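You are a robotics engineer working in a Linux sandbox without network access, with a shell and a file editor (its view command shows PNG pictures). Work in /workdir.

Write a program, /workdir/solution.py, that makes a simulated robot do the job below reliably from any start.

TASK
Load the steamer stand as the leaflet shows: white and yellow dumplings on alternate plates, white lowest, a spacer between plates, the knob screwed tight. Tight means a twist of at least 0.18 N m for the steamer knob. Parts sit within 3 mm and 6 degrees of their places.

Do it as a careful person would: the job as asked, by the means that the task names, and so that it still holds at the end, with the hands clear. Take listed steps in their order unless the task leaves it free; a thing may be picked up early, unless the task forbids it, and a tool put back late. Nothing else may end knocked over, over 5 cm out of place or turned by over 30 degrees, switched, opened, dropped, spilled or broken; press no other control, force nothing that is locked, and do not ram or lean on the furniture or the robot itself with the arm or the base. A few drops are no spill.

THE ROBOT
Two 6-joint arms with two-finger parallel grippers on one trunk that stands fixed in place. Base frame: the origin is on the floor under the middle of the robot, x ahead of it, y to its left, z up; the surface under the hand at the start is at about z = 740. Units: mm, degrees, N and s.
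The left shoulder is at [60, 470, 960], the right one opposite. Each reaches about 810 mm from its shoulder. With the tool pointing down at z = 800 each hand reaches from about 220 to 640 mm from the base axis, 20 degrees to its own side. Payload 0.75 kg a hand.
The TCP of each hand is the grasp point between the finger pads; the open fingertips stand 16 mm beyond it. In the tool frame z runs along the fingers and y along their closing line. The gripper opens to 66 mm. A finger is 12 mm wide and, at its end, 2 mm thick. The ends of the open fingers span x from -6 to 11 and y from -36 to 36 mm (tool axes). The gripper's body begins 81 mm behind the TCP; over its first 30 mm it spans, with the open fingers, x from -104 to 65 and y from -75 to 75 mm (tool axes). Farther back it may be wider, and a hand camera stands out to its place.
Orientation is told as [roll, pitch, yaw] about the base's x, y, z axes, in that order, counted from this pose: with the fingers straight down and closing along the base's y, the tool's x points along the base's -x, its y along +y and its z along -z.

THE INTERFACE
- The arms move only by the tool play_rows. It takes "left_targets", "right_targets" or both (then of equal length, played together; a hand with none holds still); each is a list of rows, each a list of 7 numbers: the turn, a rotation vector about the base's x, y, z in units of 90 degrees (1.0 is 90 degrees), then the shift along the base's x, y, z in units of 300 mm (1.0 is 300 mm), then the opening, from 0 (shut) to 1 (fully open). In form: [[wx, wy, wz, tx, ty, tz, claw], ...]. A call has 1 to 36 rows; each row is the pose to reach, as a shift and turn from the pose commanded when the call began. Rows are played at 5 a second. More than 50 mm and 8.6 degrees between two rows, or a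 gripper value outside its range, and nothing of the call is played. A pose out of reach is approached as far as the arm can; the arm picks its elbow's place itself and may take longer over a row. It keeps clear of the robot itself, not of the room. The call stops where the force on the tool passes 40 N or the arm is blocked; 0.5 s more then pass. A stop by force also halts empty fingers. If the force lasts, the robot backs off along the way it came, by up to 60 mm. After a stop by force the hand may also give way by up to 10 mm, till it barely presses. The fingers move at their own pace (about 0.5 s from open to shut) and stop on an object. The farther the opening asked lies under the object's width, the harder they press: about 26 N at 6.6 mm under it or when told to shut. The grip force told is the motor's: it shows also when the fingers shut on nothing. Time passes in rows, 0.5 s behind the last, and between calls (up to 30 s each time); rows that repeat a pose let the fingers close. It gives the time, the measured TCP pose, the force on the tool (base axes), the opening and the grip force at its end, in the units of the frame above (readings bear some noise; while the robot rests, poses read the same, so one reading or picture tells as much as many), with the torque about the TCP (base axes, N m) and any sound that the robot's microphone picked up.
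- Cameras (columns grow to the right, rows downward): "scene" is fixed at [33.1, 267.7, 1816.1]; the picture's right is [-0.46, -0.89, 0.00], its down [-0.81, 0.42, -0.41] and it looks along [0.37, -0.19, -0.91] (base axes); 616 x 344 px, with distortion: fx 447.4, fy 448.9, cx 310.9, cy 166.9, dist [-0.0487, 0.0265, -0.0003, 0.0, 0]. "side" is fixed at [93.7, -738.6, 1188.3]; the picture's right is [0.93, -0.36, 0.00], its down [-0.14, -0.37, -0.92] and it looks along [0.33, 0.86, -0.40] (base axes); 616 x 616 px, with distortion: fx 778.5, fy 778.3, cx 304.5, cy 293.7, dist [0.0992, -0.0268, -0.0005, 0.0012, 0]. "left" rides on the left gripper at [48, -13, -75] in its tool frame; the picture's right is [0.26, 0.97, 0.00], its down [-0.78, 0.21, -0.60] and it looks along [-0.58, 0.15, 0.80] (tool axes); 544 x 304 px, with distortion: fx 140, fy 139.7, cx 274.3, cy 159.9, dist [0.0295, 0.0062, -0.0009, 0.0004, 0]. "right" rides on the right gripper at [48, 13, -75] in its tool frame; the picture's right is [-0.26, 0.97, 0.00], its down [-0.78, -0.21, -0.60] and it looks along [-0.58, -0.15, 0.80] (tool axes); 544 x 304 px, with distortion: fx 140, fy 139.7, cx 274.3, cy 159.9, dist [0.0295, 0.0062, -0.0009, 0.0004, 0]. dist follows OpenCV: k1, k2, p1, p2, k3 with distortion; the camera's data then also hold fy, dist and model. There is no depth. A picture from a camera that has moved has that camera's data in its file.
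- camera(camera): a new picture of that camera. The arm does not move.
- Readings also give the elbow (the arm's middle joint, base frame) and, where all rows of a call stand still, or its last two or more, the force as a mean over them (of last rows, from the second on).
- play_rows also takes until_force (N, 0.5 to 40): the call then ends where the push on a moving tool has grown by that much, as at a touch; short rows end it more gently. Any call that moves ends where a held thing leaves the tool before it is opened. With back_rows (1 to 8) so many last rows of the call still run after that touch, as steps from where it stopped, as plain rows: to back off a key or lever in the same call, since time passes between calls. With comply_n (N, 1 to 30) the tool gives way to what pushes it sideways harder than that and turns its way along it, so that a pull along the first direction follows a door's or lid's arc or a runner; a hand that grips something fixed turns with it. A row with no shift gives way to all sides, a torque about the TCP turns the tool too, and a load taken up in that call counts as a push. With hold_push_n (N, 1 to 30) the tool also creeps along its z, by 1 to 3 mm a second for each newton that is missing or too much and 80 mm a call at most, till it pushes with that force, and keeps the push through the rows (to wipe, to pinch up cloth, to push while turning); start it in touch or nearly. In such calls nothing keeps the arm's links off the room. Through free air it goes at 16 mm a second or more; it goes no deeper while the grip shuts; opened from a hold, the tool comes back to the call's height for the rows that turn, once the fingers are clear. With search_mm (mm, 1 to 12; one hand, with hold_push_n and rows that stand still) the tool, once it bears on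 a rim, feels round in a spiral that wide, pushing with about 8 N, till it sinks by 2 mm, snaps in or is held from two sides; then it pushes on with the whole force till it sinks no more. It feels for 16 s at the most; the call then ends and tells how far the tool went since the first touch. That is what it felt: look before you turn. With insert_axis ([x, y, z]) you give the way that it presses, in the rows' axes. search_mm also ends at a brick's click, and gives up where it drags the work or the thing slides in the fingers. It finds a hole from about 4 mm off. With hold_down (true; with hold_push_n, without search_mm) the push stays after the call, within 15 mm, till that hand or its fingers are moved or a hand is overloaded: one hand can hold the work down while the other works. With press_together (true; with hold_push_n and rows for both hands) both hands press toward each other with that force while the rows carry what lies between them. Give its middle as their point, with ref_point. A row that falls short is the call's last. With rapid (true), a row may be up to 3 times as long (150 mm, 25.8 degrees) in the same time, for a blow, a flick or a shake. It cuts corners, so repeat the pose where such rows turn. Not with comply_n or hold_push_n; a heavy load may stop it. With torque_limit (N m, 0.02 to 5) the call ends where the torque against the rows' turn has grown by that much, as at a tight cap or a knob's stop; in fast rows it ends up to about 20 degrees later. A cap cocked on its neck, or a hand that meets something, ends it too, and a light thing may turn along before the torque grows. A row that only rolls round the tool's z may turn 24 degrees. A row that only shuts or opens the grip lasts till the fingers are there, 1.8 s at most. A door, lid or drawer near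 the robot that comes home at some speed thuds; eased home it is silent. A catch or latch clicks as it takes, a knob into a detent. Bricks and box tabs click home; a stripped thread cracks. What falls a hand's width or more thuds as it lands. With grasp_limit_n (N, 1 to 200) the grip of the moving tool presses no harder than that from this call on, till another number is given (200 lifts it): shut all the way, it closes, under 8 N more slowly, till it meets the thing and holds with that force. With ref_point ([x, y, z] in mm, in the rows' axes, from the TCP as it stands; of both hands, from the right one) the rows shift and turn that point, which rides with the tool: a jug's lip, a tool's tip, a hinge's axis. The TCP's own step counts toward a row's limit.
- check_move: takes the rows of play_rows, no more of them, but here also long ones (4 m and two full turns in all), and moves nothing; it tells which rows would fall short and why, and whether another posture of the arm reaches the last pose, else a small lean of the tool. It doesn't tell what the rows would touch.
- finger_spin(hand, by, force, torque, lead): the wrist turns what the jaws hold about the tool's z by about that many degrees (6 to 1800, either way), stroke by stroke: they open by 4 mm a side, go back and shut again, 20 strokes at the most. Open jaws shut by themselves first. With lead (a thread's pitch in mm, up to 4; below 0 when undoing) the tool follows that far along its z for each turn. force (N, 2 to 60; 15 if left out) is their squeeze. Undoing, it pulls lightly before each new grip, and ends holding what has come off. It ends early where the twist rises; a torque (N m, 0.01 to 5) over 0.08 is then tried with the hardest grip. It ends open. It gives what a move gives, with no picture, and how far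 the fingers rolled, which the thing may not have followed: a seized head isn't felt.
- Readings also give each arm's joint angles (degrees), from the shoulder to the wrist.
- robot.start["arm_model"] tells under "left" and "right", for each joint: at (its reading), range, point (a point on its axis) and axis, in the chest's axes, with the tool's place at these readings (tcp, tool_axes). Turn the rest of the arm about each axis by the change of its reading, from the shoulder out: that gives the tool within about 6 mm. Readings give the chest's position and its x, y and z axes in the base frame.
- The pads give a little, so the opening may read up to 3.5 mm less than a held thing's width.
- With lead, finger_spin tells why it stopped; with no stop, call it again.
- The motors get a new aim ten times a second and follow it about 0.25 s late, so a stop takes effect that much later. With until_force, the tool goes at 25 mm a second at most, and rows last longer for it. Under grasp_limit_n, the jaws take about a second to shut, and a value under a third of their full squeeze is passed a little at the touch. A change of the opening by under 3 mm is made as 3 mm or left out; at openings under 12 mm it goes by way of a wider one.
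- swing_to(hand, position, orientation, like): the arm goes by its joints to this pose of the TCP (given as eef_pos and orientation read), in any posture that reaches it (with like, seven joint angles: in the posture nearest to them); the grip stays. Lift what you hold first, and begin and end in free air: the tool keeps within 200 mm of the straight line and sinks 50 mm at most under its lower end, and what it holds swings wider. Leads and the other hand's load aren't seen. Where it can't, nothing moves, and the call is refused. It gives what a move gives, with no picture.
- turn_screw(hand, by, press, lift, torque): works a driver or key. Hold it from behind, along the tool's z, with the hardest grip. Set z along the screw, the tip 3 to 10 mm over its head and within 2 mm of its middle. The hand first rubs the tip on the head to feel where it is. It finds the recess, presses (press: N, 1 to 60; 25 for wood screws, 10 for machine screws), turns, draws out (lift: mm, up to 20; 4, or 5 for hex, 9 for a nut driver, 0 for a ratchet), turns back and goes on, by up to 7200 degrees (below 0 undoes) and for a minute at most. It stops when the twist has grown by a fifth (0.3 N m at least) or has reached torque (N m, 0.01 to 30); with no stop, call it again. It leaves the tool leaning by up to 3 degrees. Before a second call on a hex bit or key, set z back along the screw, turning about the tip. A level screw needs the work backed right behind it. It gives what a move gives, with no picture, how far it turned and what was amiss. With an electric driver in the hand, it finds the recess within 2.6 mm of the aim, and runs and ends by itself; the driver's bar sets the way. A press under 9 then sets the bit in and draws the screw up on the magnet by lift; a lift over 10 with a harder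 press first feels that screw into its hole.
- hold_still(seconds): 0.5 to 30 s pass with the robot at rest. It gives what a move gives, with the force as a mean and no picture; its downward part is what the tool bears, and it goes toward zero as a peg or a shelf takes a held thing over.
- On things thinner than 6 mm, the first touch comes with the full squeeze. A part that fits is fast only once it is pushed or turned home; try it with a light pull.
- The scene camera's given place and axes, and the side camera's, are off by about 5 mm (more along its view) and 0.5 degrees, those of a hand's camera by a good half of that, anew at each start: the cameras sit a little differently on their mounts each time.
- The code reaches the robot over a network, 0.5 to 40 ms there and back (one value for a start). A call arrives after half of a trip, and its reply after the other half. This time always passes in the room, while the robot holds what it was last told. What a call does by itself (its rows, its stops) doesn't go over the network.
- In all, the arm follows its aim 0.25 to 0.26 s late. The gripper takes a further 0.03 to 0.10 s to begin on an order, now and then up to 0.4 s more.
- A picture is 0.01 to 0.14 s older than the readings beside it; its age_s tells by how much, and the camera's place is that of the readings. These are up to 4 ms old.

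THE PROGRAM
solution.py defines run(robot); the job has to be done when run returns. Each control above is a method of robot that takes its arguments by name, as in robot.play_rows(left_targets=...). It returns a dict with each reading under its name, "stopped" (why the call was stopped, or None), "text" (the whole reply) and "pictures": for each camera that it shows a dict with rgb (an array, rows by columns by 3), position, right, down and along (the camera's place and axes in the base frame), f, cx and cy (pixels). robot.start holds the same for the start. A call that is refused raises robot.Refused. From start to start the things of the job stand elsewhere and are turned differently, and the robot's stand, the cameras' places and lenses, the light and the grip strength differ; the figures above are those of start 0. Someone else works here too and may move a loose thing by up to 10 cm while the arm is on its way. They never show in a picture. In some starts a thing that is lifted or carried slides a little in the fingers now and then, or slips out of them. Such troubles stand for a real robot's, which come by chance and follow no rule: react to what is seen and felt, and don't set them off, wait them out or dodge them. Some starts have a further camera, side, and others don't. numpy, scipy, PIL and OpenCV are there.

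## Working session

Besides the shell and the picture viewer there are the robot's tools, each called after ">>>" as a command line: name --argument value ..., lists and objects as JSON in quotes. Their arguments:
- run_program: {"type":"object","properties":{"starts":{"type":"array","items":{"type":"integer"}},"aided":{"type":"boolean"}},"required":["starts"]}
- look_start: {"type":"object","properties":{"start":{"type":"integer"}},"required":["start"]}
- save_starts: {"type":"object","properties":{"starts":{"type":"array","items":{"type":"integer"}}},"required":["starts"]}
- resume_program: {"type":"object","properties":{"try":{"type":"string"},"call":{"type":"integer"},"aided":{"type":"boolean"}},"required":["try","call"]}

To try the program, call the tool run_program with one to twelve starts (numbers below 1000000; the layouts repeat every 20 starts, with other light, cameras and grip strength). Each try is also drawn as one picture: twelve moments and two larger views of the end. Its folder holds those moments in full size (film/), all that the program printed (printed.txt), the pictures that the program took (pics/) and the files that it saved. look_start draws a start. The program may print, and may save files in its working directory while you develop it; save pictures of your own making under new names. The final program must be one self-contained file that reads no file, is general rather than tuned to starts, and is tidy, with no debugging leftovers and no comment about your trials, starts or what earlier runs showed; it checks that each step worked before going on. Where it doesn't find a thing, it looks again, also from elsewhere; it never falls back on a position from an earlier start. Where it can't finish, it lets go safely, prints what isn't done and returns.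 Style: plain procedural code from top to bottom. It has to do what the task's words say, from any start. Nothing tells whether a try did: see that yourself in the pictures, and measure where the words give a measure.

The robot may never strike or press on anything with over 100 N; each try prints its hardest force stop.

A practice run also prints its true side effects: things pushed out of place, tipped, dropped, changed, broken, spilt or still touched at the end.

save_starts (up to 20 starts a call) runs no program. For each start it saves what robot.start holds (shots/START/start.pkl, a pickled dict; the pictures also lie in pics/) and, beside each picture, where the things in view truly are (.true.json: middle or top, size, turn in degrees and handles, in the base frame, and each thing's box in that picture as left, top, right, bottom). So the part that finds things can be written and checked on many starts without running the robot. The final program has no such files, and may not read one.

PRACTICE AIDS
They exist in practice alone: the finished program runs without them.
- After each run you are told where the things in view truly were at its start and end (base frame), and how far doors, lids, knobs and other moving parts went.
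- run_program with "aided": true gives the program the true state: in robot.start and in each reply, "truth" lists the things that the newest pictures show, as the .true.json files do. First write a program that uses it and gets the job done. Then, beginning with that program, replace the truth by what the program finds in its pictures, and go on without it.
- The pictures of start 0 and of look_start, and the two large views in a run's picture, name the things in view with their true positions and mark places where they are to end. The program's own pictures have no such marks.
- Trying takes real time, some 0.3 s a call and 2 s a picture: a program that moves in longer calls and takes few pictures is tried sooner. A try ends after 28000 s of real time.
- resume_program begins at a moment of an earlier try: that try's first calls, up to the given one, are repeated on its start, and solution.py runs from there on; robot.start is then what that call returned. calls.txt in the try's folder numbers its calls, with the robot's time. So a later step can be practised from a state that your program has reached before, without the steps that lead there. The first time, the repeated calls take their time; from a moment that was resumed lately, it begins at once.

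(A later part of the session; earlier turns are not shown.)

```bash
cd /workdir && cat src/p0*.py src/p1*.py src/p2*.py
```

```text
"""Load the dumpling steamer as its leaflet shows.

The arms first calibrate themselves on the plates. Every part is then found in
a hand camera, taken, measured in the fingers, put in its place and looked at
again. Lengths are in mm, angles in degrees, poses are 4 x 4 matrices in the
base frame, and the pose of a part is that of the middle of its foot.
"""
from functools import lru_cache

import cv2
import numpy as np
from scipy.ndimage import map_coordinates, maximum_filter
from scipy.spatial.transform import Rotation

# The robot.
HANDS = ("left", "right")
SIDE = {"left": 1, "right": -1}
OTHER = {"left": "right", "right": "left"}
UPPER_ARM, FOREARM, WRIST_TO_TCP = 305.9, 300.0, 199.7
FULL_OPENING = 66.0
JOINT_LOW = np.array([-120, -70, 26, -165, 14, -170])
JOINT_HIGH = np.array([120, 64, 166, 165, 120, 170])
PARKED = np.array([12, -5, 105, 0, 80, -75])
SAG = np.array([0, 0.184, 0.077, 0.19, 0.3, 0])  # degrees for each N m
DEAD_BAND = np.array([0.1, 0.5, 0.37, 0.12, 0.18, 0.09])
BAND_GROWTH = np.array([0, 0.081, 0, 0, 0, 0])
PLATFORM_EDGE, WIDE = 177.0, 1e5
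# The platform, the trunk and the arms' bases as upright cylinders: x, y, radius and top.
BODY = np.array([(-WIDE, 0, WIDE + PLATFORM_EDGE, 835), (0, 0, 130, 2000), (60, 470, 110, 1010), (60, -470, 110, 1010)])
UPRIGHT_REACH, LEANING_REACH = 540.0, 690.0  # from the shoulder, at the height of the rod's top
FIRST_REACH = 520.0  # how far ahead the hands go before the parts are found
# How far joint angles, camera mount and arm base may be off their readings.
ERROR_SPREAD = np.array([0.7, 0.7, 0.7, 4, 3, 4, 2, 2, 4, 0.4, 0.4, 0.4, 2, 2, 1, 0.3, 0.3, 0.3])
CAMERA_SIGHT = np.array([-0.5, 0.0, 0.866])
# The left gripper's rail, its carriages, the hand camera, a second camera's housing and the motor.
GRIPPER_BOXES = [((-20, -75, -103), (20, 75, -77)), ((20, -30, -103), (30, 30, -77)),
                 ((42, -25, -93), (65, -3, -71)), ((-106, -21, -150), (-30, 21, -104)),
                 ((-37, -32, -220), (30, 32, -103))]
# Sections of a finger: z, its span in x, its span in y beyond the half opening.
FINGER = [(16, (-4, 8.5), (0.5, 3)), (-12, (-14, 15), (1, 12)), (-38, (-23, 22), (2, 22)),
          (-47, (-27, 28), (2, 25)), (-58, (-27, 27), (3, 26)), (-76, (-17, 16), (3, 26))]

# The parts. A profile lists (radius, height) from the foot to the top.
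TABLE = 740.0
CLUTTER_GAP, CLUTTER_TOP = 30.0, 90.0  # room left for whatever stands to either side of the parts
TRAY_FLOOR, TRAY_RIM, TRAY_MARGIN = 3.6, 14.0, 40.0
PLATE_FLAT, PLATE_TOP, PLATE_RADIUS = 14.0, 29.0, 75.5
WELL_OFFSET, WELL_RADIUS, WELL_FLOOR = 43.0, 26.6, 3.4
ROD_TOP = 173.0
FIRST_SEAT, PITCH, KNOB_SEAT = 9.3, 42.0, 170.0
FILLINGS = ("white", "yellow", "white", "yellow")
STAGGER = 60.0
TIGHT = 0.18  # N m
DUMPLING = [(12, 0), (15.5, 5), (16.7, 10), (16.4, 16), (12.2, 22), (5.2, 27), (3, 29), (1, 31)]
PROFILE = {
    "stand": [(66, 0), (66, 7.3), (10, 7.3), (10, 15), (4, 15), (4, 165), (3.2, 165), (3.2, ROD_TOP)],
    "spacer": [(9, 0), (9, 20)],
    "knob": [(9, 0), (9, 11), (13.5, 21), (13.5, 32.5), (12.5, 34)],
    "white": DUMPLING,
    "yellow": DUMPLING,
}
# The mouths of a bore: radius, height, and whether they face up or down.
BORES = {"spacer": [(4.8, 20, 1), (4.8, 0, -1)]}
# How much a step in brightness and a step in gold count toward a part's edge.
CONTRAST = {"plate": (1, 0), "stand": (1, 0), "white": (1, 4), "yellow": (0, 1), "spacer": (0.5, 1)}
TUMBLED = (45, 68, 91, 112, 133, 156, 180)
STABLE = {0: 0.09, 91: 0.06, 133: 0.06}  # the likeliest leans, and by how much they are favoured
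RESTING_LEANS = {"spacer": (90,), "knob": (90, 180), "white": TUMBLED, "yellow": TUMBLED}
COUNT = {"plate": 4, "stand": 1, "yellow": 6, "knob": 1, "spacer": 3, "white": 6}
NAME = {**dict(zip(COUNT, COUNT)), "white": "white dumpling", "yellow": "yellow dumpling"}
MIDDLE = {"plate": PLATE_FLAT, "stand": 6, "yellow": 13, "white": 13, "spacer": 10, "knob": 26}
RADIUS = {"plate": PLATE_RADIUS, "stand": 66, "yellow": 17, "white": 17, "spacer": 9, "knob": 13.5}
FLAT = ("plate", "stand")
SOFT = ("white", "yellow")
GOLDEN = ("spacer", "yellow")
WEIGHT = {"plate": 1.5}
GRIP_WIDTH = {"plate": 18, "stand": 8, "yellow": 33, "white": 33, "spacer": 18, "knob": 27}
GAPE = {"plate": 32, "stand": 32, "yellow": 42, "white": 42, "spacer": 32, "knob": 42}
TIP_HEIGHT = {"plate": 16.5, "stand": 65, "yellow": 8.5, "white": 8.5, "spacer": 4, "knob": 14}
SQUEEZE = {"yellow": 3.5, "white": 3.5}
TILTS = np.array([0, 10, 20, 30, 37, 42, 47])
ANY_TILTS = np.r_[-50:0:10, TILTS]
YAWS = np.arange(0, 360, 10)
ATTEMPTS = 9
HELD_UP = 16.0  # N; the joints' friction alone reads less
HOVER = 45.0
STAND_ROOM = {"spacer": 112.0, "knob": 128.0}
KNOB_GRIP, KNOB_PRESS, STROKE_END = 195.0, 9.0, 155.0
# Views over a hand's half of the table: x, y, turn of the hand and its tilt.
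SWEEP = [(400, 60, 20, 30), (380, 200, 70, 30), (380, 380, 120, 15), (380, 200, 180, 0),
         (350, 30, 230, 15), (400, 100, 290, 30), (430, 350, 340, 30)]
UP = np.array([0.0, 0.0, 1.0])

# What is known at the moment: the robot, its arms, the calibration, the parts.
STATE = {}


# ---------------------------------------------------------------- geometry

def require(condition, complaint):
    if not condition:
        raise RuntimeError(complaint)


def turn(vector):
    return Rotation.from_rotvec(np.array(vector, float), degrees=True).as_matrix()


def turn_vector(matrix):
    return Rotation.from_matrix(matrix).as_rotvec(degrees=True)


def about(axis, angle):
    """Rotation matrices about the x (0), y (1) or z (2) axis."""
    angle = np.radians(angle)
    i, j = (axis + 1) % 3, (axis + 2) % 3
    matrix = np.zeros(np.shape(angle) + (3, 3))
    matrix[..., axis, axis] = 1
    matrix[..., i, i] = matrix[..., j, j] = np.cos(angle)
    matrix[..., j, i] = np.sin(angle)
    matrix[..., i, j] = -np.sin(angle)
    return matrix


def frame(position, rotation=np.eye(3)):
    position = np.asarray(position, float)
    pose = np.zeros(np.broadcast_shapes(position.shape[:-1], rotation.shape[:-2]) + (4, 4))
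    pose[..., :3, :3] = rotation
    pose[..., :3, 3] = position
    pose[..., 3, 3] = 1
    return pose


def apply(pose, points):
    return np.asarray(points, float) @ pose[:3, :3].T + pose[:3, 3]


def shifted(pose, shift):
    return frame(pose[..., :3, 3] + shift, pose[..., :3, :3])


def nudged(pose, change):
    """The pose shifted by change[:3] and turned about its origin by change[3:6]."""
    return frame(pose[:3, 3] + change[:3], turn(change[3:6]) @ pose[:3, :3])


def length(vectors):
    return np.linalg.norm(vectors, axis=-1)


def unit(vectors):
    return vectors / (length(vectors)[..., None] + 1e-12)


def bearing(vector):
    return np.degrees(np.arctan2(vector[..., 1], vector[..., 0]))


def toward(angle):
    return about(2, angle)[..., 0]


def wrapped(angle, period=360):
    return (angle + period / 2) % period - period / 2


def lean(pose):
    return np.degrees(np.arccos(np.clip(pose[2, 2], -1, 1)))


def apart(pose, other):
    """Level distance between two poses."""
    return length(pose[..., :2, 3] - other[..., :2, 3])


def straight(start, end):
    """Evenly spaced poses that lead from one pose to another."""
    shares = np.linspace(0, 1, 25)[1:, None]
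    axes = turn(shares * turn_vector(end[:3, :3] @ start[:3, :3].T)) @ start[:3, :3]
    return frame(start[:3, 3] + shares * (end[:3, 3] - start[:3, 3]), axes)


def grid(reach, step):
    """A square of level shifts, as rows by columns by 3."""
    ticks = np.arange(-(reach // step), reach // step + 1) * step
    return np.stack(np.meshgrid(ticks, ticks, [0.0], indexing="ij"), -1)[:, :, 0]


# -------------------------------------------------------------- kinematics

def shoulder(hand):
    return np.array([60.0, 470.0 * SIDE[hand], 960.0])


def from_shoulder(hand, spots):
    """Level distance from a shoulder."""
    return length(spots[..., :2] - shoulder(hand)[:2])


def elbow(hand, joints):
    upper_arm = about(2, -SIDE[hand] * joints[..., 0]) @ about(1, joints[..., 1] - 78.75)
    return shoulder(hand) + UPPER_ARM * upper_arm[..., 0]


def forward(hand, joints):
    """The tool pose that the robot reads at these joint angles."""
    side = SIDE[hand]
    forearm = about(2, -side * joints[..., 0]) @ about(1, joints[..., 1] + joints[..., 2] - 90)
    tool = (forearm @ about(0, -side * joints[..., 3]) @ about(1, joints[..., 4])
            @ about(0, -side * joints[..., 5]) @ about(1, 90))
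    wrist = elbow(hand, joints) + FOREARM * forearm[..., 0]
    return frame(wrist + WRIST_TO_TCP * tool[..., 2], tool)


def inverse(hand, pose):
    """Joint angles for a read tool pose; out of reach, the elbow comes out straight."""
    wrist = pose[..., :3, 3] - WRIST_TO_TCP * pose[..., :3, 2] - shoulder(hand)
    span = length(wrist)
    rise = np.degrees(np.arcsin(wrist[..., 2] / span))
    excess = UPPER_ARM ** 2 - FOREARM ** 2
    upper = rise + np.degrees(np.arccos(np.clip((span + excess / span) / 2 / UPPER_ARM, -1, 1)))
    lower = rise - np.degrees(np.arccos(np.clip((span - excess / span) / 2 / FOREARM, -1, 1)))
    rest = about(1, lower) @ about(2, -bearing(wrist)) @ pose[..., :3, :3] @ about(1, -90)
    twist = np.degrees(np.arctan2(rest[..., 1, 0], -rest[..., 2, 0]))
    bend = np.degrees(np.arccos(np.clip(rest[..., 0, 0], -1, 1)))
    roll = np.degrees(np.arctan2(rest[..., 0, 1], rest[..., 0, 2]))
    side = SIDE[hand]
    return np.stack([-side * bearing(wrist), 78.75 - upper, 11.25 + upper - lower,
                     -side * twist, bend, -side * roll], -1)


def base_error(hand, errors):
    return nudged(frame(shoulder(hand)), errors[12:18]) @ frame(-shoulder(hand))


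def tool_pose(hand, joints=None):
    """Where the tool truly is, at these joint readings or at the present ones."""
    errors = STATE[hand]["errors"]
    joints = STATE[hand]["joints"] if joints is None else joints
    return base_error(hand, errors) @ forward(hand, joints + errors[:6])


def joints_for(hand, pose):
    """The joint readings at which the tool truly has this pose."""
    errors = STATE[hand]["errors"]
    return inverse(hand, np.linalg.inv(base_error(hand, errors)) @ pose) - errors[:6]


def joint_margin(joints):
    return np.minimum(joints - JOINT_LOW, JOINT_HIGH - joints).min(-1)


def attitude(heading, tilt):
    """Tool axes with the camera's side facing heading and the fingers leaning that way."""
    return about(2, heading) @ about(1, -np.asarray(tilt)) @ about(0, 180)


def camera_pose(view, errors):
    """Where a hand's camera truly was. The errors are those of joints, mount and arm base."""
    mount = view["mount"] @ nudged(np.eye(4), errors[6:12])
    return base_error(view["hand"], errors) @ forward(view["hand"], view["joints"] + errors[:6]) @ mount


# ---------------------------------------------------------------- pictures

def look(hand):
    """A new picture from a hand, with its camera's data and the channels that parts are found in."""
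    arm = STATE[hand]
    picture = STATE["robot"].camera(camera=hand)["pictures"][hand]
    axes = np.array([picture["right"], picture["down"], picture["along"]], float).T
    read = frame(picture["position"], turn(turn_vector(axes)))
    arm["mounts"].append(np.linalg.inv(forward(hand, arm["joints"])) @ read)
    mount = np.median(arm["mounts"][:9], axis=0)
    mount[:3, :3] = turn(turn_vector(mount[:3, :3]))
    rgb = np.asarray(picture["rgb"], np.float32)
    view = {"hand": hand, "mount": mount, "joints": inverse(hand, read @ np.linalg.inv(mount)),
            "focal": np.array([picture["f"], picture.get("fy", picture["f"])], float),
            "centre": np.array([picture["cx"], picture["cy"]], float) - 0.5,
            "distortion": np.array(picture.get("dist", np.zeros(5)), float),
            "free": np.pad(np.ones(np.subtract(rgb.shape[:2], 4), np.float32), 2)}
    view["pose"] = camera_pose(view, arm["errors"])
    hide_fingers(view)
    brightness = rgb.mean(2)
    plain = rgb[(brightness > 50) & (rgb.max(2) < 240) & (np.ptp(rgb, axis=2) < 0.35 * brightness)]
    if len(plain) > 100:
        rgb = rgb / np.median(plain / plain.mean(1, keepdims=True), axis=0)
    view["grey"] = cv2.GaussianBlur(brightness, (0, 0), 0.6)
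    gold = np.minimum(rgb[..., 0], 2.5 * rgb[..., 1] - rgb[..., 0]) - rgb[..., 2]
    view["gold"] = cv2.GaussianBlur(gold, (0, 0), 0.6)
    view["gain"] = 8 / np.sqrt(cv2.GaussianBlur(brightness, (0, 0), 2.0) + 5)
    return view


def project(view, points):
    local = (np.asarray(points, float) - view["pose"][:3, 3]) @ view["pose"][:3, :3]
    x, y = np.moveaxis(local[..., :2] / np.maximum(local[..., 2:], 1.0), -1, 0)
    k1, k2, p1, p2, k3 = view["distortion"]
    r2 = np.minimum(x * x + y * y, 6.0)
    gain = 1 + r2 * (k1 + r2 * (k2 + r2 * k3)) + np.clip(2 * (p1 * y + p2 * x), -0.1, 0.1)
    return np.stack([x * gain + p2 * r2, y * gain + p1 * r2], -1) * view["focal"] + view["centre"]


def sample(image, pixels):
    return map_coordinates(image, [pixels[..., 1], pixels[..., 0]], order=1)


def hide(view, points):
    """Leave the outline of these points out of all searches in this view."""
    pixels = np.clip(project(view, points), -3000, 3000).round().astype(np.int32)
    hull = cv2.convexHull(pixels)
    cv2.fillConvexPoly(view["free"], hull, 0)
    cv2.polylines(view["free"], [hull], True, 0, 2)


def finger_corners(opening):
    """The corners of the fingers in the tool frame: finger by section by corner."""
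    return np.array([[[(x, side * (opening / 2 + y), z) for x in xs for y in ys] for z, xs, ys in FINGER]
                     for side in (-1, 1)])


def hide_fingers(view):
    hand = view["hand"]
    for finger in apply(tool_pose(hand, view["joints"]), finger_corners(STATE[hand]["width"])):
        for lower, upper in zip(finger, finger[1:]):
            hide(view, np.vstack([lower, upper]))


# ------------------------------------------------------ outlines of the parts

def ring(centre, radius, count):
    """Points of a level circle: rows of place, tangent and outward direction."""
    out = toward(np.arange(count) * 360 / count)
    return np.stack([np.add(centre, radius * out), np.cross(UP, out), out], 1)


def well_centres():
    return WELL_OFFSET * toward(np.array([0, 120, 240]))


def steam_holes():
    return np.array([radius * toward(middle + aside) + PLATE_FLAT * UP for middle in (60, 180, 300)
                     for radius, aside in ((48, 0), (61, -8), (61, 8))])


def silhouette(profile, eye):
    """The visible outline of a turned solid, seen from eye in the solid's own frame."""
    corners = np.array([(0, profile[0][1]), *profile, (0, profile[-1][1])], float)
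    normals = unit(np.diff(corners, axis=0)[:, ::-1] * [1, -1])
    pieces = []
    for i in range(1, len(corners) - 1):
        radius, height = corners[i]
        points = ring(height * UP, radius, int(np.clip(4 * radius, 20, 72)))
        sight = eye - points[:, 0]
        sight = np.stack([(sight * points[:, 2]).sum(1), sight[:, 2]], 1)
        pieces.append(points[(sight @ normals[i - 1] > 0) != (sight @ normals[i] > 0)])
        if normals[i, 0] < 0.05:
            continue
        cosine = (radius + (height - eye[2]) * normals[i, 1] / normals[i, 0]) / (length(eye[:2]) + 1e-6)
        if abs(cosine) < 1:
            for sign in (-1, 1):
                out = toward(bearing(eye) + sign * np.degrees(np.arccos(cosine)))
                start, end = [r * out + h * UP for r, h in corners[i:i + 2]]
                count = int(round(length(np.cross(end - start, unit(eye - start))) / 1.5))
                line = [[start + (end - start) * (k + 0.5) / count, unit(end - start), out]
                        for k in range(count)]
                pieces.append(np.reshape(line, (-1, 3, 3)))
    points = np.concatenate(pieces)
    steps = np.arange(1.5, 30, 1.5)[:, None, None]
    ray = points[:, 0] + steps * unit(eye - points[:, 0])
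    inside = np.interp(ray[..., 2], corners[1:-1, 1], corners[1:-1, 0], 0, 0) - length(ray[..., :2])
    return points[inside.max(0) < 0.15]


def outline(kind, pose, view):
    """Points on the edges that a part shows: places, pixels and outward normals in the picture."""
    if kind == "plate":
        points = np.concatenate([ring((PLATE_FLAT - 0.8) * UP, PLATE_RADIUS, 36)]
                                + [ring(c + PLATE_FLAT * UP, WELL_RADIUS, 30) for c in well_centres()])
    else:
        eye = apply(np.linalg.inv(pose), view["pose"][:3, 3])
        mouths = [ring(height * UP, -radius, 36) for radius, height, facing in BORES.get(kind, [])
                  if facing * unit(eye - height * UP)[2] > 0.4]
        points = np.concatenate([silhouette(PROFILE[kind], eye)] + mouths)
    places = apply(pose, points[:, 0])
    pixels = project(view, places)
    along = project(view, places + 0.1 * points[:, 1] @ pose[:3, :3].T) - pixels
    out = project(view, places + 0.1 * points[:, 2] @ pose[:3, :3].T) - pixels
    normals = unit(along[:, ::-1] * [1, -1])
    return places, pixels, normals * np.where((normals * out).sum(1) < 0, -1, 1)[:, None]


def edge_strength(view, kind, pixels, normals):
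    """How sharply the picture changes across these points, in the way that this kind would."""
    inner, outer = pixels - 0.7 * normals, pixels + 0.7 * normals
    grey, gold = [weight and weight * (sample(view[channel], inner) - sample(view[channel], outer))
                  for channel, weight in zip(("grey", "gold"), CONTRAST.get(kind, (1, 0)))]
    return -grey if kind == "knob" else gold if kind == "yellow" else np.hypot(grey, np.maximum(gold, 0))


def match(view, kind, pose, shifts, most=70):
    """From 0 to 1, how well the picture shows the part's outline at each of these shifts."""
    places, _, normals = outline(kind, pose, view)
    keep = np.unique(np.linspace(0, len(places) - 1, most).astype(int))
    pixels = project(view, places[keep] + shifts[..., None, :])
    across = np.maximum(edge_strength(view, kind, pixels, normals[keep]), 0)
    along = edge_strength(view, kind, pixels, normals[keep, ::-1] * [1, -1])
    free = sample(view["free"], pixels)
    noise = (2.5 if kind in FLAT else 5.0) / (sample(view["gain"], pixels) + 0.01)
    votes = free * (across ** 2 - along ** 2) / (across ** 2 + along ** 2 + noise ** 2)
    return votes.sum(-1) / np.maximum(free.sum(-1), 0.55 * len(keep))


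def shading(view, pose):
    """From 0 to 1, how much better a dumpling at this pose explains its light and shade than a ball would."""
    centre, axis = apply(pose, MIDDLE["white"] * UP), pose[:3, 2]
    corners = np.array([(0, 0), *DUMPLING]) - (0, MIDDLE["white"])
    latitudes, slopes = bearing(corners), bearing(np.diff(corners, axis=0)) - 90
    disc = grid(0.8, 0.06)[length(grid(0.8, 0.06)) < 0.8]
    eye = unit(view["pose"][:3, 3] - centre)
    rays = (disc + np.outer(np.sqrt(1 - length(disc) ** 2), UP)) @ turn(180 * unit(eye + UP))
    latitude = np.degrees(np.arcsin(np.clip(rays @ axis, -1, 1)))
    knots = np.r_[latitudes[1] - 2, latitudes[1] + 2, (latitudes[1:-1] + latitudes[2:]) / 2]
    facing = toward(np.interp(latitude, knots, np.r_[slopes[:2], slopes[1:]]))
    normals = facing[:, :1] * unit(rays - np.outer(rays @ axis, axis)) + facing[:, 1:2] * axis
    pixels = project(view, centre + np.interp(latitude, latitudes, length(corners))[:, None] * rays)
    free = sample(view["free"], pixels) > 0.99
    if free.sum() < 100:
        return 0.0
    grey, (x, y, _) = sample(view["grey"], pixels[free]), disc[free].T
    ball = np.c_[np.ones(len(x)), x, y, x * x, x * y, y * y]
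    rests = [np.var(grey - terms @ np.linalg.lstsq(terms, grey, rcond=None)[0]) + 0.01
             for terms in (ball, np.c_[ball, normals[free]])]
    return 1 - rests[1] / rests[0]


def pixel_slopes(view, places, origin):
    """How the pixels of these points move as their part shifts and turns: n by 2 by 6."""
    moves = np.concatenate([np.broadcast_to(np.eye(3)[:, None], (3,) + places.shape),
                            np.radians(np.cross(np.eye(3)[:, None], places - origin))])
    return np.moveaxis(project(view, places + 0.01 * moves) - project(view, places), 0, -1) / 0.01


def edge_offsets(view, kind, pose, reach):
    """Equations from the edges found within reach of the outline, and how many were sought."""
    places, pixels, normals = outline(kind, pose, view)
    steps = np.arange(-reach, reach + 0.01, 0.1)
    probes = pixels[:, None] + steps[:, None] * normals[:, None]
    strength = edge_strength(view, kind, probes, normals[:, None])
    strength *= sample(view["gain"], pixels)[:, None]
    strength = cv2.GaussianBlur(strength, (13, 1), 3, borderType=cv2.BORDER_REPLICATE)
    peaks = np.zeros_like(strength)
    middle = strength[:, 1:-1]
    peaks[:, 1:-1] = middle * (middle >= strength[:, :-2]) * (middle >= strength[:, 2:])
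    peaks *= (sample(view["free"], probes) > 0.99) * (1 - 0.6 * (steps / reach) ** 2)
    sought = sample(view["free"], pixels) > 0.99
    found = sought & (peaks.max(1) > 2.5)
    slopes = np.einsum("ni,nij->nj", normals, pixel_slopes(view, places, pose[:3, 3]))
    weights = np.minimum(peaks.max(1) / 10, 1)
    rows = np.c_[slopes, np.ones(len(places)), steps[peaks.argmax(1)], weights]
    return rows[found], sought.sum()


def hole_offsets(view, pose, reach):
    """Equations from a plate's steam holes."""
    if "spots" not in view:
        view["spots"] = (cv2.GaussianBlur(view["grey"], (0, 0), 2.0) - view["grey"]) * view["gain"]
    places = apply(pose, steam_holes())
    shifts = grid(reach + 0.5, 0.25)[..., :2].reshape(-1, 2)
    rows = []
    for pixel, slopes in zip(project(view, places), pixel_slopes(view, places, pose[:3, 3])):
        depth = sample(view["spots"], pixel + shifts)
        if depth.max() < 3 or sample(view["free"], pixel + shifts).min() < 0.99:
            continue
        core = np.maximum(depth - 0.6 * depth.max(), 0)
        core *= length(shifts - shifts[depth.argmax()]) < 2
        rows.append(np.c_[slopes, np.zeros(2), core @ shifts / core.sum(), np.full(2, 6.0)])
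    return np.reshape(rows, (-1, 9))


def fit(views, kind, guess, spread, reaches=(3, 2, 1.5, 1.5)):
    """Fit a part's outline to the views; spread tells how far the guess may be off (6 values).

    Gives the pose, the share of the outline that was met, the number of points
    sought and the information matrix of the pose.
    """
    prior = np.diag(1 / (np.append(spread, 0.3) + 1e-4) ** 2)
    change = np.zeros(7)
    for reach in reaches:
        pose = nudged(guess, change)
        found = [edge_offsets(view, kind, pose, reach) for view in views]
        edges = np.concatenate([rows for rows, _ in found])
        holes = [hole_offsets(view, pose, reach) for view in views if kind == "plate"]
        rows = np.concatenate([edges] + holes)
        slopes, offsets = rows[:, :7], rows[:, 7] + rows[:, :6] @ change[:6]
        for scale in (reach, reach / 2, reach / 3, reach / 4):
            weights = 2 * rows[:, 8] / (1 + ((offsets - slopes @ change) / scale) ** 2)
            information = slopes.T @ (slopes * weights[:, None])
            change = np.linalg.solve(information + prior, slopes.T @ (weights * offsets))
    sought = sum(count for _, count in found)
    met = (abs(offsets - slopes @ change)[:len(edges)] < 0.7).sum()
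    swell = np.outer(information[6, :6], information[6, :6]) / (information + prior)[6, 6]
    return {"kind": kind, "pose": nudged(guess, change), "share": met / max(sought, 12),
            "sought": sought, "information": information[:6, :6] - swell}
```

```bash
cd /workdir && cat src/p3*.py src/p4*.py
```

```text
# ----------------------------------------------------------- finding parts

def middle(part):
    return apply(part["pose"], MIDDLE[part["kind"]] * UP)


def round_filter(image, step, inner, outer, turns=0):
    """The mean of a top view over a ring; with turns, weighted by the direction round it."""
    shifts = grid(outer + step, step)
    kernel = np.clip(np.minimum(length(shifts) - inner, outer - length(shifts)) / step + 0.5, 0, 1)
    kernel = kernel / kernel.sum() * np.exp(1j * turns * np.radians(bearing(shifts)))
    return sum(cv2.filter2D(half(image).astype(np.float32), -1, half(kernel).astype(np.float32))
               for half in ((np.real, np.imag) if turns else (np.real,)))


def likely_spots(view, kind, centre, reach, count):
    """The places round centre, at its height, that look most like this kind from above."""
    step = 2.0
    places = centre + grid(reach + RADIUS[kind] + 20, step)
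    pixels = project(view, places)
    free = sample(view["free"], pixels) * (unit(view["pose"][:3, 3] - places)[..., 2] > 0.5)
    top = sample(view["gold" if kind in GOLDEN else "grey"], pixels)
    score, yaws = np.zeros((2,) + top.shape)
    if kind in GOLDEN or kind == "knob":
        hue = -np.log(top + 10) / 2 if kind == "knob" else top / (sample(view["grey"], pixels) + 40)
        inner, outer = [round_filter(hue * free, step, *band) / (round_filter(free, step, *band) + 1e-3)
                        for band in ((-2, 0.85 * RADIUS[kind]), (RADIUS[kind] + 7, RADIUS[kind] + 15))]
        score += (inner - outer) * (round_filter(free, step, -2, RADIUS[kind] + 10) > 0.6)
    if kind not in GOLDEN:
        along_x, along_y = np.gradient(cv2.GaussianBlur(top, (0, 0), 0.6))
        slope = (along_x + 1j * along_y) * sample(view["gain"], pixels)
        edges = cv2.erode(free, np.ones((3, 3))) * slope ** 2 / (abs(slope) ** 2 + 2)
        score += round_filter(edges, step, RADIUS[kind] - 2, RADIUS[kind] + 3, 2)
    if kind == "plate":
        wells = round_filter(edges, step, WELL_RADIUS - 2, WELL_RADIUS + 2, 2)
        turned = [sum(np.roll(wells, tuple(-np.round(c[:2] / step).astype(int)), (0, 1))
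                      for c in well_centres() @ about(2, yaw).T) for yaw in range(0, 120, 4)]
        score, yaws = (score + np.max(turned, 0)) / 4, 4.0 * np.argmax(turned, 0)
    peaks = (score == maximum_filter(score, int(RADIUS[kind]) | 1)) & (score > 0.13)
    peaks &= abs(places - centre).max(-1) <= reach
    order = np.argsort(-score[peaks])[:count]
    return list(zip(places[peaks][order], yaws[peaks][order]))


def resting(kind, spot, axes):
    """The poses with these axes in which a part rests on a level spot."""
    radii, heights = np.transpose(PROFILE.get(kind, [(0, 0)]))
    axis = axes[..., 2]
    lowest = (heights * axis[..., 2:] - radii * length(axis[..., :2])[..., None]).min(-1, keepdims=True)
    return frame(spot - heights[-1] / 2 * axis * [1, 1, 0] - lowest * UP, axes)


def footing(part):
    """The spot on which a part rests."""
    return part["pose"][:3, 3] - resting(part["kind"], np.zeros(3), part["pose"][:3, :3])[:3, 3]


def ways_to_rest(kind, yaw=0.0):
    """The axes of a part that stands upright, and of one that has fallen over in any way."""
    fallen = [about(2, heading) @ about(1, angle) for angle in RESTING_LEANS.get(kind, ())
              for heading in range(0, 1 if angle == 180 else 180 if kind == "spacer" else 360, 20 + 10 * (kind in SOFT))]
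    return np.array([about(2, yaw)] + fallen)


def right_colour(view, part):
    patch = project(view, middle(part) + grid(6, 3))
    grey = sample(view["grey"], patch).mean()
    golden = sample(view["gold"], patch).mean() > 0.17 * (grey + 40)
    dark = grey < 0.55 * np.median(view["grey"][::4, ::4][view["free"][::4, ::4] > 0])
    return golden == (part["kind"] in GOLDEN) and not (dark and part["kind"] == "white")


def brass_shows(view, pose):
    """Whether a spacer's place looks more golden than what lies round it."""
    centre = apply(pose, 14 * UP)
    inner, outer = [sample(view["gold"], project(view, points))
                    for points in (centre + grid(6, 2), ring(centre, 16, 24)[:, 0])]
    print("  brass %.0f" % (inner.mean() - np.median(outer)))  # DEBUG
    return inner.mean() > np.median(outer) + 5


def best_fit(views, kind, poses, reach, askew=False):
    """Search round each of these poses and fit the first and the best ones; gives a fit with its score.

    A part that lies askew on other things may be at any height and lean.
    """
    pixel = length(views[0]["pose"][:3, 3] - poses[0][:3, 3]) / views[0]["focal"][0]
    shifts = grid(reach, np.clip(pixel, 1.0, 1.5)).reshape(-1, 3)
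    scores = np.array([sum(match(view, kind, pose, shifts) for view in views) for pose in poses])
    fits = []
    for k in {0, *np.argsort(-scores.max(1))[:3]}:
        fallen = lean(poses[k]) > 20
        turns = [12 * askew, 12 * askew, 8 * (kind == "plate" or fallen)]
        found = fit(views, kind, shifted(poses[k], shifts[scores[k].argmax()]),
                    [4, 4, 4 if askew else 0.3, *turns], (2, 1.5, 1.5))
        found["score"] = np.mean([match(view, kind, found["pose"], np.zeros(3), 200) for view in views])
        fits.append((found["score"] + 0.3 * found["share"] - 0.08 * fallen, k, found))
    return max(fits)[2]


def detect(view, kind, floor=TABLE):
    """Parts of one kind that rest at about this height below the camera."""
    floor = max(floor, TABLE + TRAY_FLOOR * (kind in SOFT))
    centre = np.r_[view["pose"][:2, 3], floor + MIDDLE[kind]]
    parts = []
    for place, yaw in likely_spots(view, kind, centre, 350, max(COUNT[kind] + 2, 5)):
        axes = ways_to_rest(kind, yaw)[:1 if kind in SOFT else None]
        found = best_fit([view], kind, resting(kind, place - MIDDLE[kind] * UP, axes), 8)
        if found["score"] > 0.35 and right_colour(view, found) and PLATFORM_EDGE < place[0]:
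            parts.append(dict(found, sight=middle(found) - view["pose"][:3, 3]))
    return parts


def masked(view, parts):
    view = dict(view, free=view["free"].copy())
    for part in parts:
        points = apply(part["pose"], part_points(part))
        if part["kind"] == "stand":
            hide(view, points[length(part_points(part)[:, :2]) < 6])
            points = points[part_points(part)[:, 2] < 16]
        hide(view, points)
    return view


def uncovered(view, part):
    """The view without what stands in front of this part."""
    eye, spot = view["pose"][:3, 3], middle(part)
    in_front = []
    for other in STATE["parts"]:
        if part["kind"] in FLAT:
            nearer = middle(other)[2] > spot[2] + 1
        elif other["kind"] in FLAT:
            nearer = other["pose"][2, 3] > spot[2] - 5
        else:
            nearer = length(middle(other) - eye) < length(spot - eye)
        if nearer and other is not part:
            in_front.append(other)
    return masked(view, in_front)


def shown(view, part):
    """The share of a part's outline that the view can show."""
    steep = unit(view["pose"][:3, 3] - middle(part))[2] > 0.4
    return steep * sample(view["free"], outline(part["kind"], part["pose"], view)[1]).mean()


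def best_views(views, part, most=3):
    """The nearest and steepest views that show a part."""
    sights = np.array([view["pose"][:3, 3] for view in views]) - middle(part)
    chosen = []
    for view in [views[k] for k in np.argsort(-unit(sights)[:, 2] ** 2 / length(sights))]:
        if len(chosen) < most and shown(view, part) > 0.6 and shown(uncovered(view, part), part) > 0.5:
            chosen.append(uncovered(view, part))
    return chosen


def known(*kinds):
    return [part for part in STATE["parts"] if part["kind"] in kinds]


def loose(*kinds):
    return [part for part in known(*kinds) if not part["placed"]]


def forget(part):
    STATE["parts"] = [other for other in STATE["parts"] if other is not part]


def placed(*kinds):
    return sorted((part for part in known(*kinds) if part["placed"]), key=lambda part: part["pose"][2, 3])


def deck():
    """The topmost plate on the stand, or the stand while it is bare."""
    return (known("stand") + placed("plate"))[-1]


def lying_on(flat):
    """The parts that rest on a plate or on the stand's foot."""
    return [part for part in STATE["parts"] if part is not flat and -3 < (middle(part) - middle(flat))[2] < 35
            and length((middle(part) - middle(flat))[:2]) < RADIUS[flat["kind"]]]


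def floor_under(spot):
    """The height of what lies under a spot: the table, the tray, the stand's foot, a plate or a well."""
    floors = [TABLE + TRAY_FLOOR * (inside(STATE["tray"], [spot])[0] > 8)]
    for flat in known(*FLAT):
        local = apply(np.linalg.inv(flat["pose"]), spot)
        if length(local[:2]) < RADIUS[flat["kind"]] and local[2] > -4:
            sunk = length((well_centres() - local)[:, :2]).min() < 10
            height = PROFILE["stand"][1][1] if flat["kind"] == "stand" else WELL_FLOOR if sunk else PLATE_FLAT
            floors.append(flat["pose"][2, 3] + height)
    return max(floors)


def shift_stand(pose, turning):
    """Take it that the stand's top now has this pose. All on the stand went along, and these parts turned too."""
    top = deck()
    before, after = [frame(p[:3, 3] * [1, 1, 0], about(2, bearing(p[:3, 0]))) for p in (top["pose"], pose)]
    for part in STATE["parts"]:
        if any(part is other for other in [top, *turning]):
            part["pose"] = after @ np.linalg.inv(before) @ part["pose"]
        elif part["placed"] or part["kind"] == "stand":
            part["pose"] = shifted(part["pose"], (after - before)[:3, 3])


def next_seat(kind, yaws):
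    """Where the next part of this kind comes to rest on the rod."""
    level = FIRST_SEAT + PITCH * len(placed(kind))
    height = {"plate": level, "spacer": level + PLATE_TOP, "knob": KNOB_SEAT}[kind]
    return frame(np.r_[deck()["pose"][:2, 3], TABLE + height], about(2, yaws))


def well_seats(well):
    return frame(apply(deck()["pose"], well + WELL_FLOOR * UP), about(2, YAWS))


def in_well(part, well, tolerance):
    return length((part["pose"] - well_seats(well)[0])[:3, 3]) < tolerance and lean(part["pose"]) < 20


def overlap(part, other):
    """Whether two parts would take up the same room."""
    small, large = sorted((part, other), key=lambda one: RADIUS[one["kind"]])
    if large["kind"] in FLAT and small["kind"] not in FLAT:
        sunk = middle(small)[2] < middle(large)[2] - 2.5
        return length((middle(small) - middle(large))[:2]) < (RADIUS[large["kind"]] - 8 if sunk else 15)
    return length(middle(part) - middle(other)) < 0.65 * (RADIUS[part["kind"]] + RADIUS[other["kind"]])


def find(views, kind, strayed=False):
    """Add missing parts of this kind, as far as two or more views agree on them.

    A part that has strayed is also sought on top of the others.
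    """
    covers = [part for part in STATE["parts"] if not (strayed and part["kind"] in FLAT)]
    floors = [TABLE, TABLE + 14, deck()["pose"][2, 3] + 9] if strayed else [TABLE]
    candidates = [part for view in views for floor in floors for part in detect(masked(view, covers), kind, floor)]
    tried, fits = [], []
    for part in sorted(candidates, key=lambda part: -part["score"]):
        if any(length(middle(part) - middle(other)) < 5 for other in tried + fits):
            continue
        tried.append(part)
        chosen = best_views(views, part, 4)
        if len(chosen) > 1:
            axes = ways_to_rest(kind, bearing(part["pose"][:3, 0]))[:1 if kind in SOFT else None]
            spots = footing(part) + np.outer([0, -6, 6] if strayed else [0], part["sight"] / part["sight"][2])
            poses = [pose for spot in spots for pose in resting(kind, spot, axes)]
            fits.append(best_fit(chosen, kind, poses, 8, strayed))
            if strayed:
                fits[-1]["score"] += 0.002 * min(inside(STATE["table"], [middle(part)])[0], 0)
    fits.sort(key=lambda part: -part["score"])
    print("  find", kind, ' '.join('(%d,%d,%d)%.2f%s'%(*middle(p),p['score'],('L%d' % lean(p['pose']))*int(lean(p['pose'])>3)) for p in fits[:missing(kind)+2]))  # DEBUG
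    for part in fits:
        possible = footing(part)[2] > TABLE - 6 and not any(overlap(part, other) for other in STATE["parts"])
        if missing(kind) and part["score"] > 0.45 and possible:
            STATE["parts"].append({"kind": kind, "pose": straightened(part), "placed": False,
                                   "doubtful": "table" in STATE})


def straightened(part):
    """The pose of a part, made upright if it nearly is."""
    if lean(part["pose"]) > 20:
        return part["pose"]
    return frame(middle(part) - MIDDLE[part["kind"]] * UP, about(2, bearing(part["pose"][:3, 0])))


def missing(kind):
    return COUNT[kind] - len(known(kind))


def locate(part, views):
    """Measure a resting part anew; all that is on the stand moves with its top plate."""
    kind, before = part["kind"], part["pose"]
    yaws = [0, -5, 5, -10, 10, -15, 15, -20, 20] if kind == "plate" else [0]
    views = [uncovered(view, part) for view in views]
    found = best_fit(views, kind, before @ frame([0, 0, 0], about(2, yaws)), 8)
    if kind not in FLAT + SOFT and (lean(before) > 20 or found["score"] < 0.7):
        found = best_fit(views, kind, [before, *resting(kind, footing(part), ways_to_rest(kind))], 9)
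    print("  locate", len(LOG) - 1, views[0]["hand"], kind, found["pose"][:3, 3], (found["pose"] - before)[:2, 3], "yaw %.1f score %.2f share %.2f" % (bearing(found["pose"][:3, 0]), found["score"], found["share"]), ("lean %d" % lean(found["pose"])) * int(lean(found["pose"]) > 3))  # DEBUG
    faint = found["score"] + 0.3 * found["share"] < 0.53 or kind in FLAT and found["share"] < 0.45
    if faint or kind in SOFT and not right_colour(views[0], found):
        return False
    if kind == "spacer" and found["pose"][:3, 2] @ before[:3, 2] < -0.5:
        found["pose"] = found["pose"] @ frame(2 * MIDDLE[kind] * UP, about(0, 180))
    if kind != "plate":
        # A round part shows no turn about its own axis.
        found["pose"][:3, :3] = found["pose"][:3, :3] @ about(2, bearing(before[:3, 0] @ found["pose"][:3, :3]))
    if part is deck():
        shift_stand(found["pose"], lying_on(deck()))
    part["pose"] = shifted(found["pose"], (footing(part) - footing(found)) * UP)
    return True


def confirm(part, views):
    """Make sure that a part is where it should be; if not, it has to be sought."""
    if not locate(part, views):
        if part is not deck():
            forget(part)
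        raise RuntimeError(f"the {NAME[part['kind']]} is not where it should be")


def watch_stand(before):
    """Make sure that the resting hand still sees the stand where it did in this earlier view."""
    top = deck()
    rim = project(before, ring(middle(top), RADIUS[top["kind"]], 16)[:, 0])
    left, up, width, height = cv2.boundingRect(np.clip(rim, 0, None).astype(np.int32))
    then, now = [view["grey"] - cv2.GaussianBlur(view["grey"], (0, 0), 2.0)
                 for view in (before, look(before["hand"]))]
    near = np.pad(now, 12)[up:up + height + 24, left:left + width + 24]
    agreement = cv2.matchTemplate(near, then[up:up + height, left:left + width], cv2.TM_CCOEFF_NORMED)
    print("  watch %d %.2f %.2f" % (len(LOG) - 1, agreement[11:14, 11:14].max(), agreement.max()))  # DEBUG
    require(agreement[11:14, 11:14].max() >= max(agreement.max(), 0.25), "the stand has been moved")


# ------------------------------------------------------------------ motion

def note(reply):
    for hand in HANDS:
        axes = Rotation.from_euler("xyz", reply[hand + "_orientation"], degrees=True).as_matrix()
        STATE[hand]["joints"] = inverse(hand, frame(reply[hand + "_eef_pos"], axes @ about(1, 180)))
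        STATE[hand]["width"] = reply[hand + "_grip_width"]
        STATE[hand]["push"] = reply[hand + "_contact_force"][2]
    return reply


def commanded(hand, joints, slack, load):
    """The pose to command for these joint angles: it leads them by the sag and the friction.

    Slack runs from -1 to 1 and tells for each joint which way it moved last.
    """
    load = np.asarray(load, float)
    forearm = about(1, joints[..., 1] + joints[..., 2] - 90) @ about(0, joints[..., 3])
    lever = (0.79 + 0.28 * load[..., None]) * (forearm @ about(1, joints[..., 4]))[..., 0]
    torques = np.zeros(joints.shape)
    torques[..., 3:5] = np.einsum("...i,...ij->...j", np.cross(UP, lever), forearm[..., :2])
    torques[..., 2] = lever[..., 0] + (3.87 + 0.42 * load) * forearm[..., 0, 0]
    torques[..., 1] = torques[..., 2] + (6.58 + 0.43 * load) * toward(joints[..., 1] - 78.75)[..., 0]
    return forward(hand, joints - SAG * torques + slack * (DEAD_BAND + BAND_GROWTH * abs(torques)))


def play(hand, path, **options):
    """Play a path of joint angles, one row each."""
    arm = STATE[hand]
    for first in range(0, len(path), 36):
        piece = np.vstack([arm["expected"], path[first:first + 36]])
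        poses, slack = commands_along(hand, piece)
        rows = np.c_[turn_vector(poses[1:, :3, :3] @ poses[0, :3, :3].T) / 90,
                     (poses[1:, :3, 3] - poses[0, :3, 3]) / 300,
                     np.full(len(piece) - 1, arm["opening"] / FULL_OPENING)]
        reply = note(STATE["robot"].play_rows(**{hand + "_targets": rows.tolist()}, **options))
        arm.update(expected=piece[-1], slack=slack, borne=arm["load"])
        if reply["stopped"]:
            arm.update(expected=arm["joints"], slack=np.zeros(6))
        part = arm["holds"]
        if part:
            part["pose"] = tool_pose(hand) @ arm["grip"]
            if arm["width"] < 0.55 * GRIP_WIDTH[part["kind"]]:
                arm.update(holds=None, load=0.0)
                forget(part)
                raise RuntimeError(f"the {NAME[part['kind']]} slipped out of the fingers")
        require(not reply["stopped"], reply["stopped"])
    return reply


def commands_along(hand, path):
    slack = [STATE[hand]["slack"]]
    for move in np.diff(path, axis=0):
        slack.append(np.clip(slack[-1] + move / 0.04, -1, 1))
    loads = np.linspace(STATE[hand]["borne"], STATE[hand]["load"], len(path))
    return commanded(hand, path, np.array(slack), loads), slack[-1]


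def follow(hand, route, pace, free=True):
    """Ease along a route of joint angles; pace is the longest step of a row.

    In free air, what the arm falls short by is made good in its next move.
    """
    arm = STATE[hand]
    for count in range(2, 300):
        steps = np.minimum(np.arange(count) + 0.5, 1.5)
        shares = np.cumsum(np.r_[0, np.minimum(steps, steps[::-1])])
        path = np.stack([np.interp(shares / shares[-1], np.linspace(0, 1, len(route)), joint)
                         for joint in np.transpose(route)], 1)
        poses = commands_along(hand, path)[0]
        turns = length(turn_vector(poses[1:, :3, :3] @ poses[:-1, :3, :3].transpose(0, 2, 1)))
        shifts = length(np.diff(poses[:, :3, 3], axis=0))
        strides = length(np.diff(forward(hand, path)[:, :3, 3], axis=0))
        if strides.max() < pace and shifts.max() < 49 and turns.max() < 8.4:
            break
    play(hand, np.vstack([path[1:], path[-1]]))
    if free:
        miss = length(tool_pose(hand)[:3, 3] - tool_pose(hand, arm["expected"])[:3, 3])
        arm["expected"] = arm["expected"] + np.clip(miss / 4, 0.4, 0.9) * (arm["joints"] - arm["expected"])


def glide(hand, pose, pace=18, free=True):
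    """Move the tool straight to this pose. Gives by how much it stands off it."""
    route = joints_for(hand, straight(tool_pose(hand, STATE[hand]["expected"]), pose))
    route = np.unwrap(np.vstack([STATE[hand]["expected"], route]), period=360, axis=0)
    route[1:] = np.clip(route[1:], JOINT_LOW - 3, JOINT_HIGH + 3)
    follow(hand, route, pace, free)
    return tool_pose(hand)[:3, 3] - pose[:3, 3]


def descend(hand, pose, heights, tolerance=1.3):
    """Come down on a pose in stages, each of which corrects the one before."""
    for height in heights:
        for _ in range(4):
            miss = length(glide(hand, shifted(pose, height * UP)) * [1, 1, 0.6]) - 0.15 * (height - heights[-1])
            require(STATE[hand]["push"] < HELD_UP or miss < tolerance, "the hand is held up on its way down")
            if miss < tolerance:
                break
        require(miss < 4, "the hand does not get where it should")


def roll(hand, angle):
    """Turn the tool about its own axis, clockwise as it looks. Gives the twist against it."""
    for share in np.full(int(abs(angle) / 165) + 1, angle / (int(abs(angle) / 165) + 1)):
        steps = np.linspace(0, share, int(abs(share) / 22) + 3)[1:]
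        reply = play(hand, STATE[hand]["expected"] - SIDE[hand] * np.outer(steps, np.eye(6)[5]))
    return -forward(hand, STATE[hand]["joints"])[:3, 2] @ reply[hand + "_ft_torque"]


def set_opening(hand, opening, rows=2, **options):
    STATE[hand]["opening"] = float(np.clip(opening, 0, FULL_OPENING))
    play(hand, np.tile(STATE[hand]["expected"], (rows, 1)), **options)


def begin(robot):
    STATE.clear()
    STATE.update(robot=robot, parts=[], far=FIRST_REACH, searches=0, failed=[], twists=[], screwed=0.0)
    for hand in HANDS:
        STATE[hand] = {"errors": np.zeros(18), "mounts": [], "slack": np.zeros(6), "holds": None,
                       "opening": FULL_OPENING, "load": 0.0, "borne": 0.0}
    note(robot.start)
    for hand in HANDS:
        STATE[hand]["expected"] = STATE[hand]["joints"]
```

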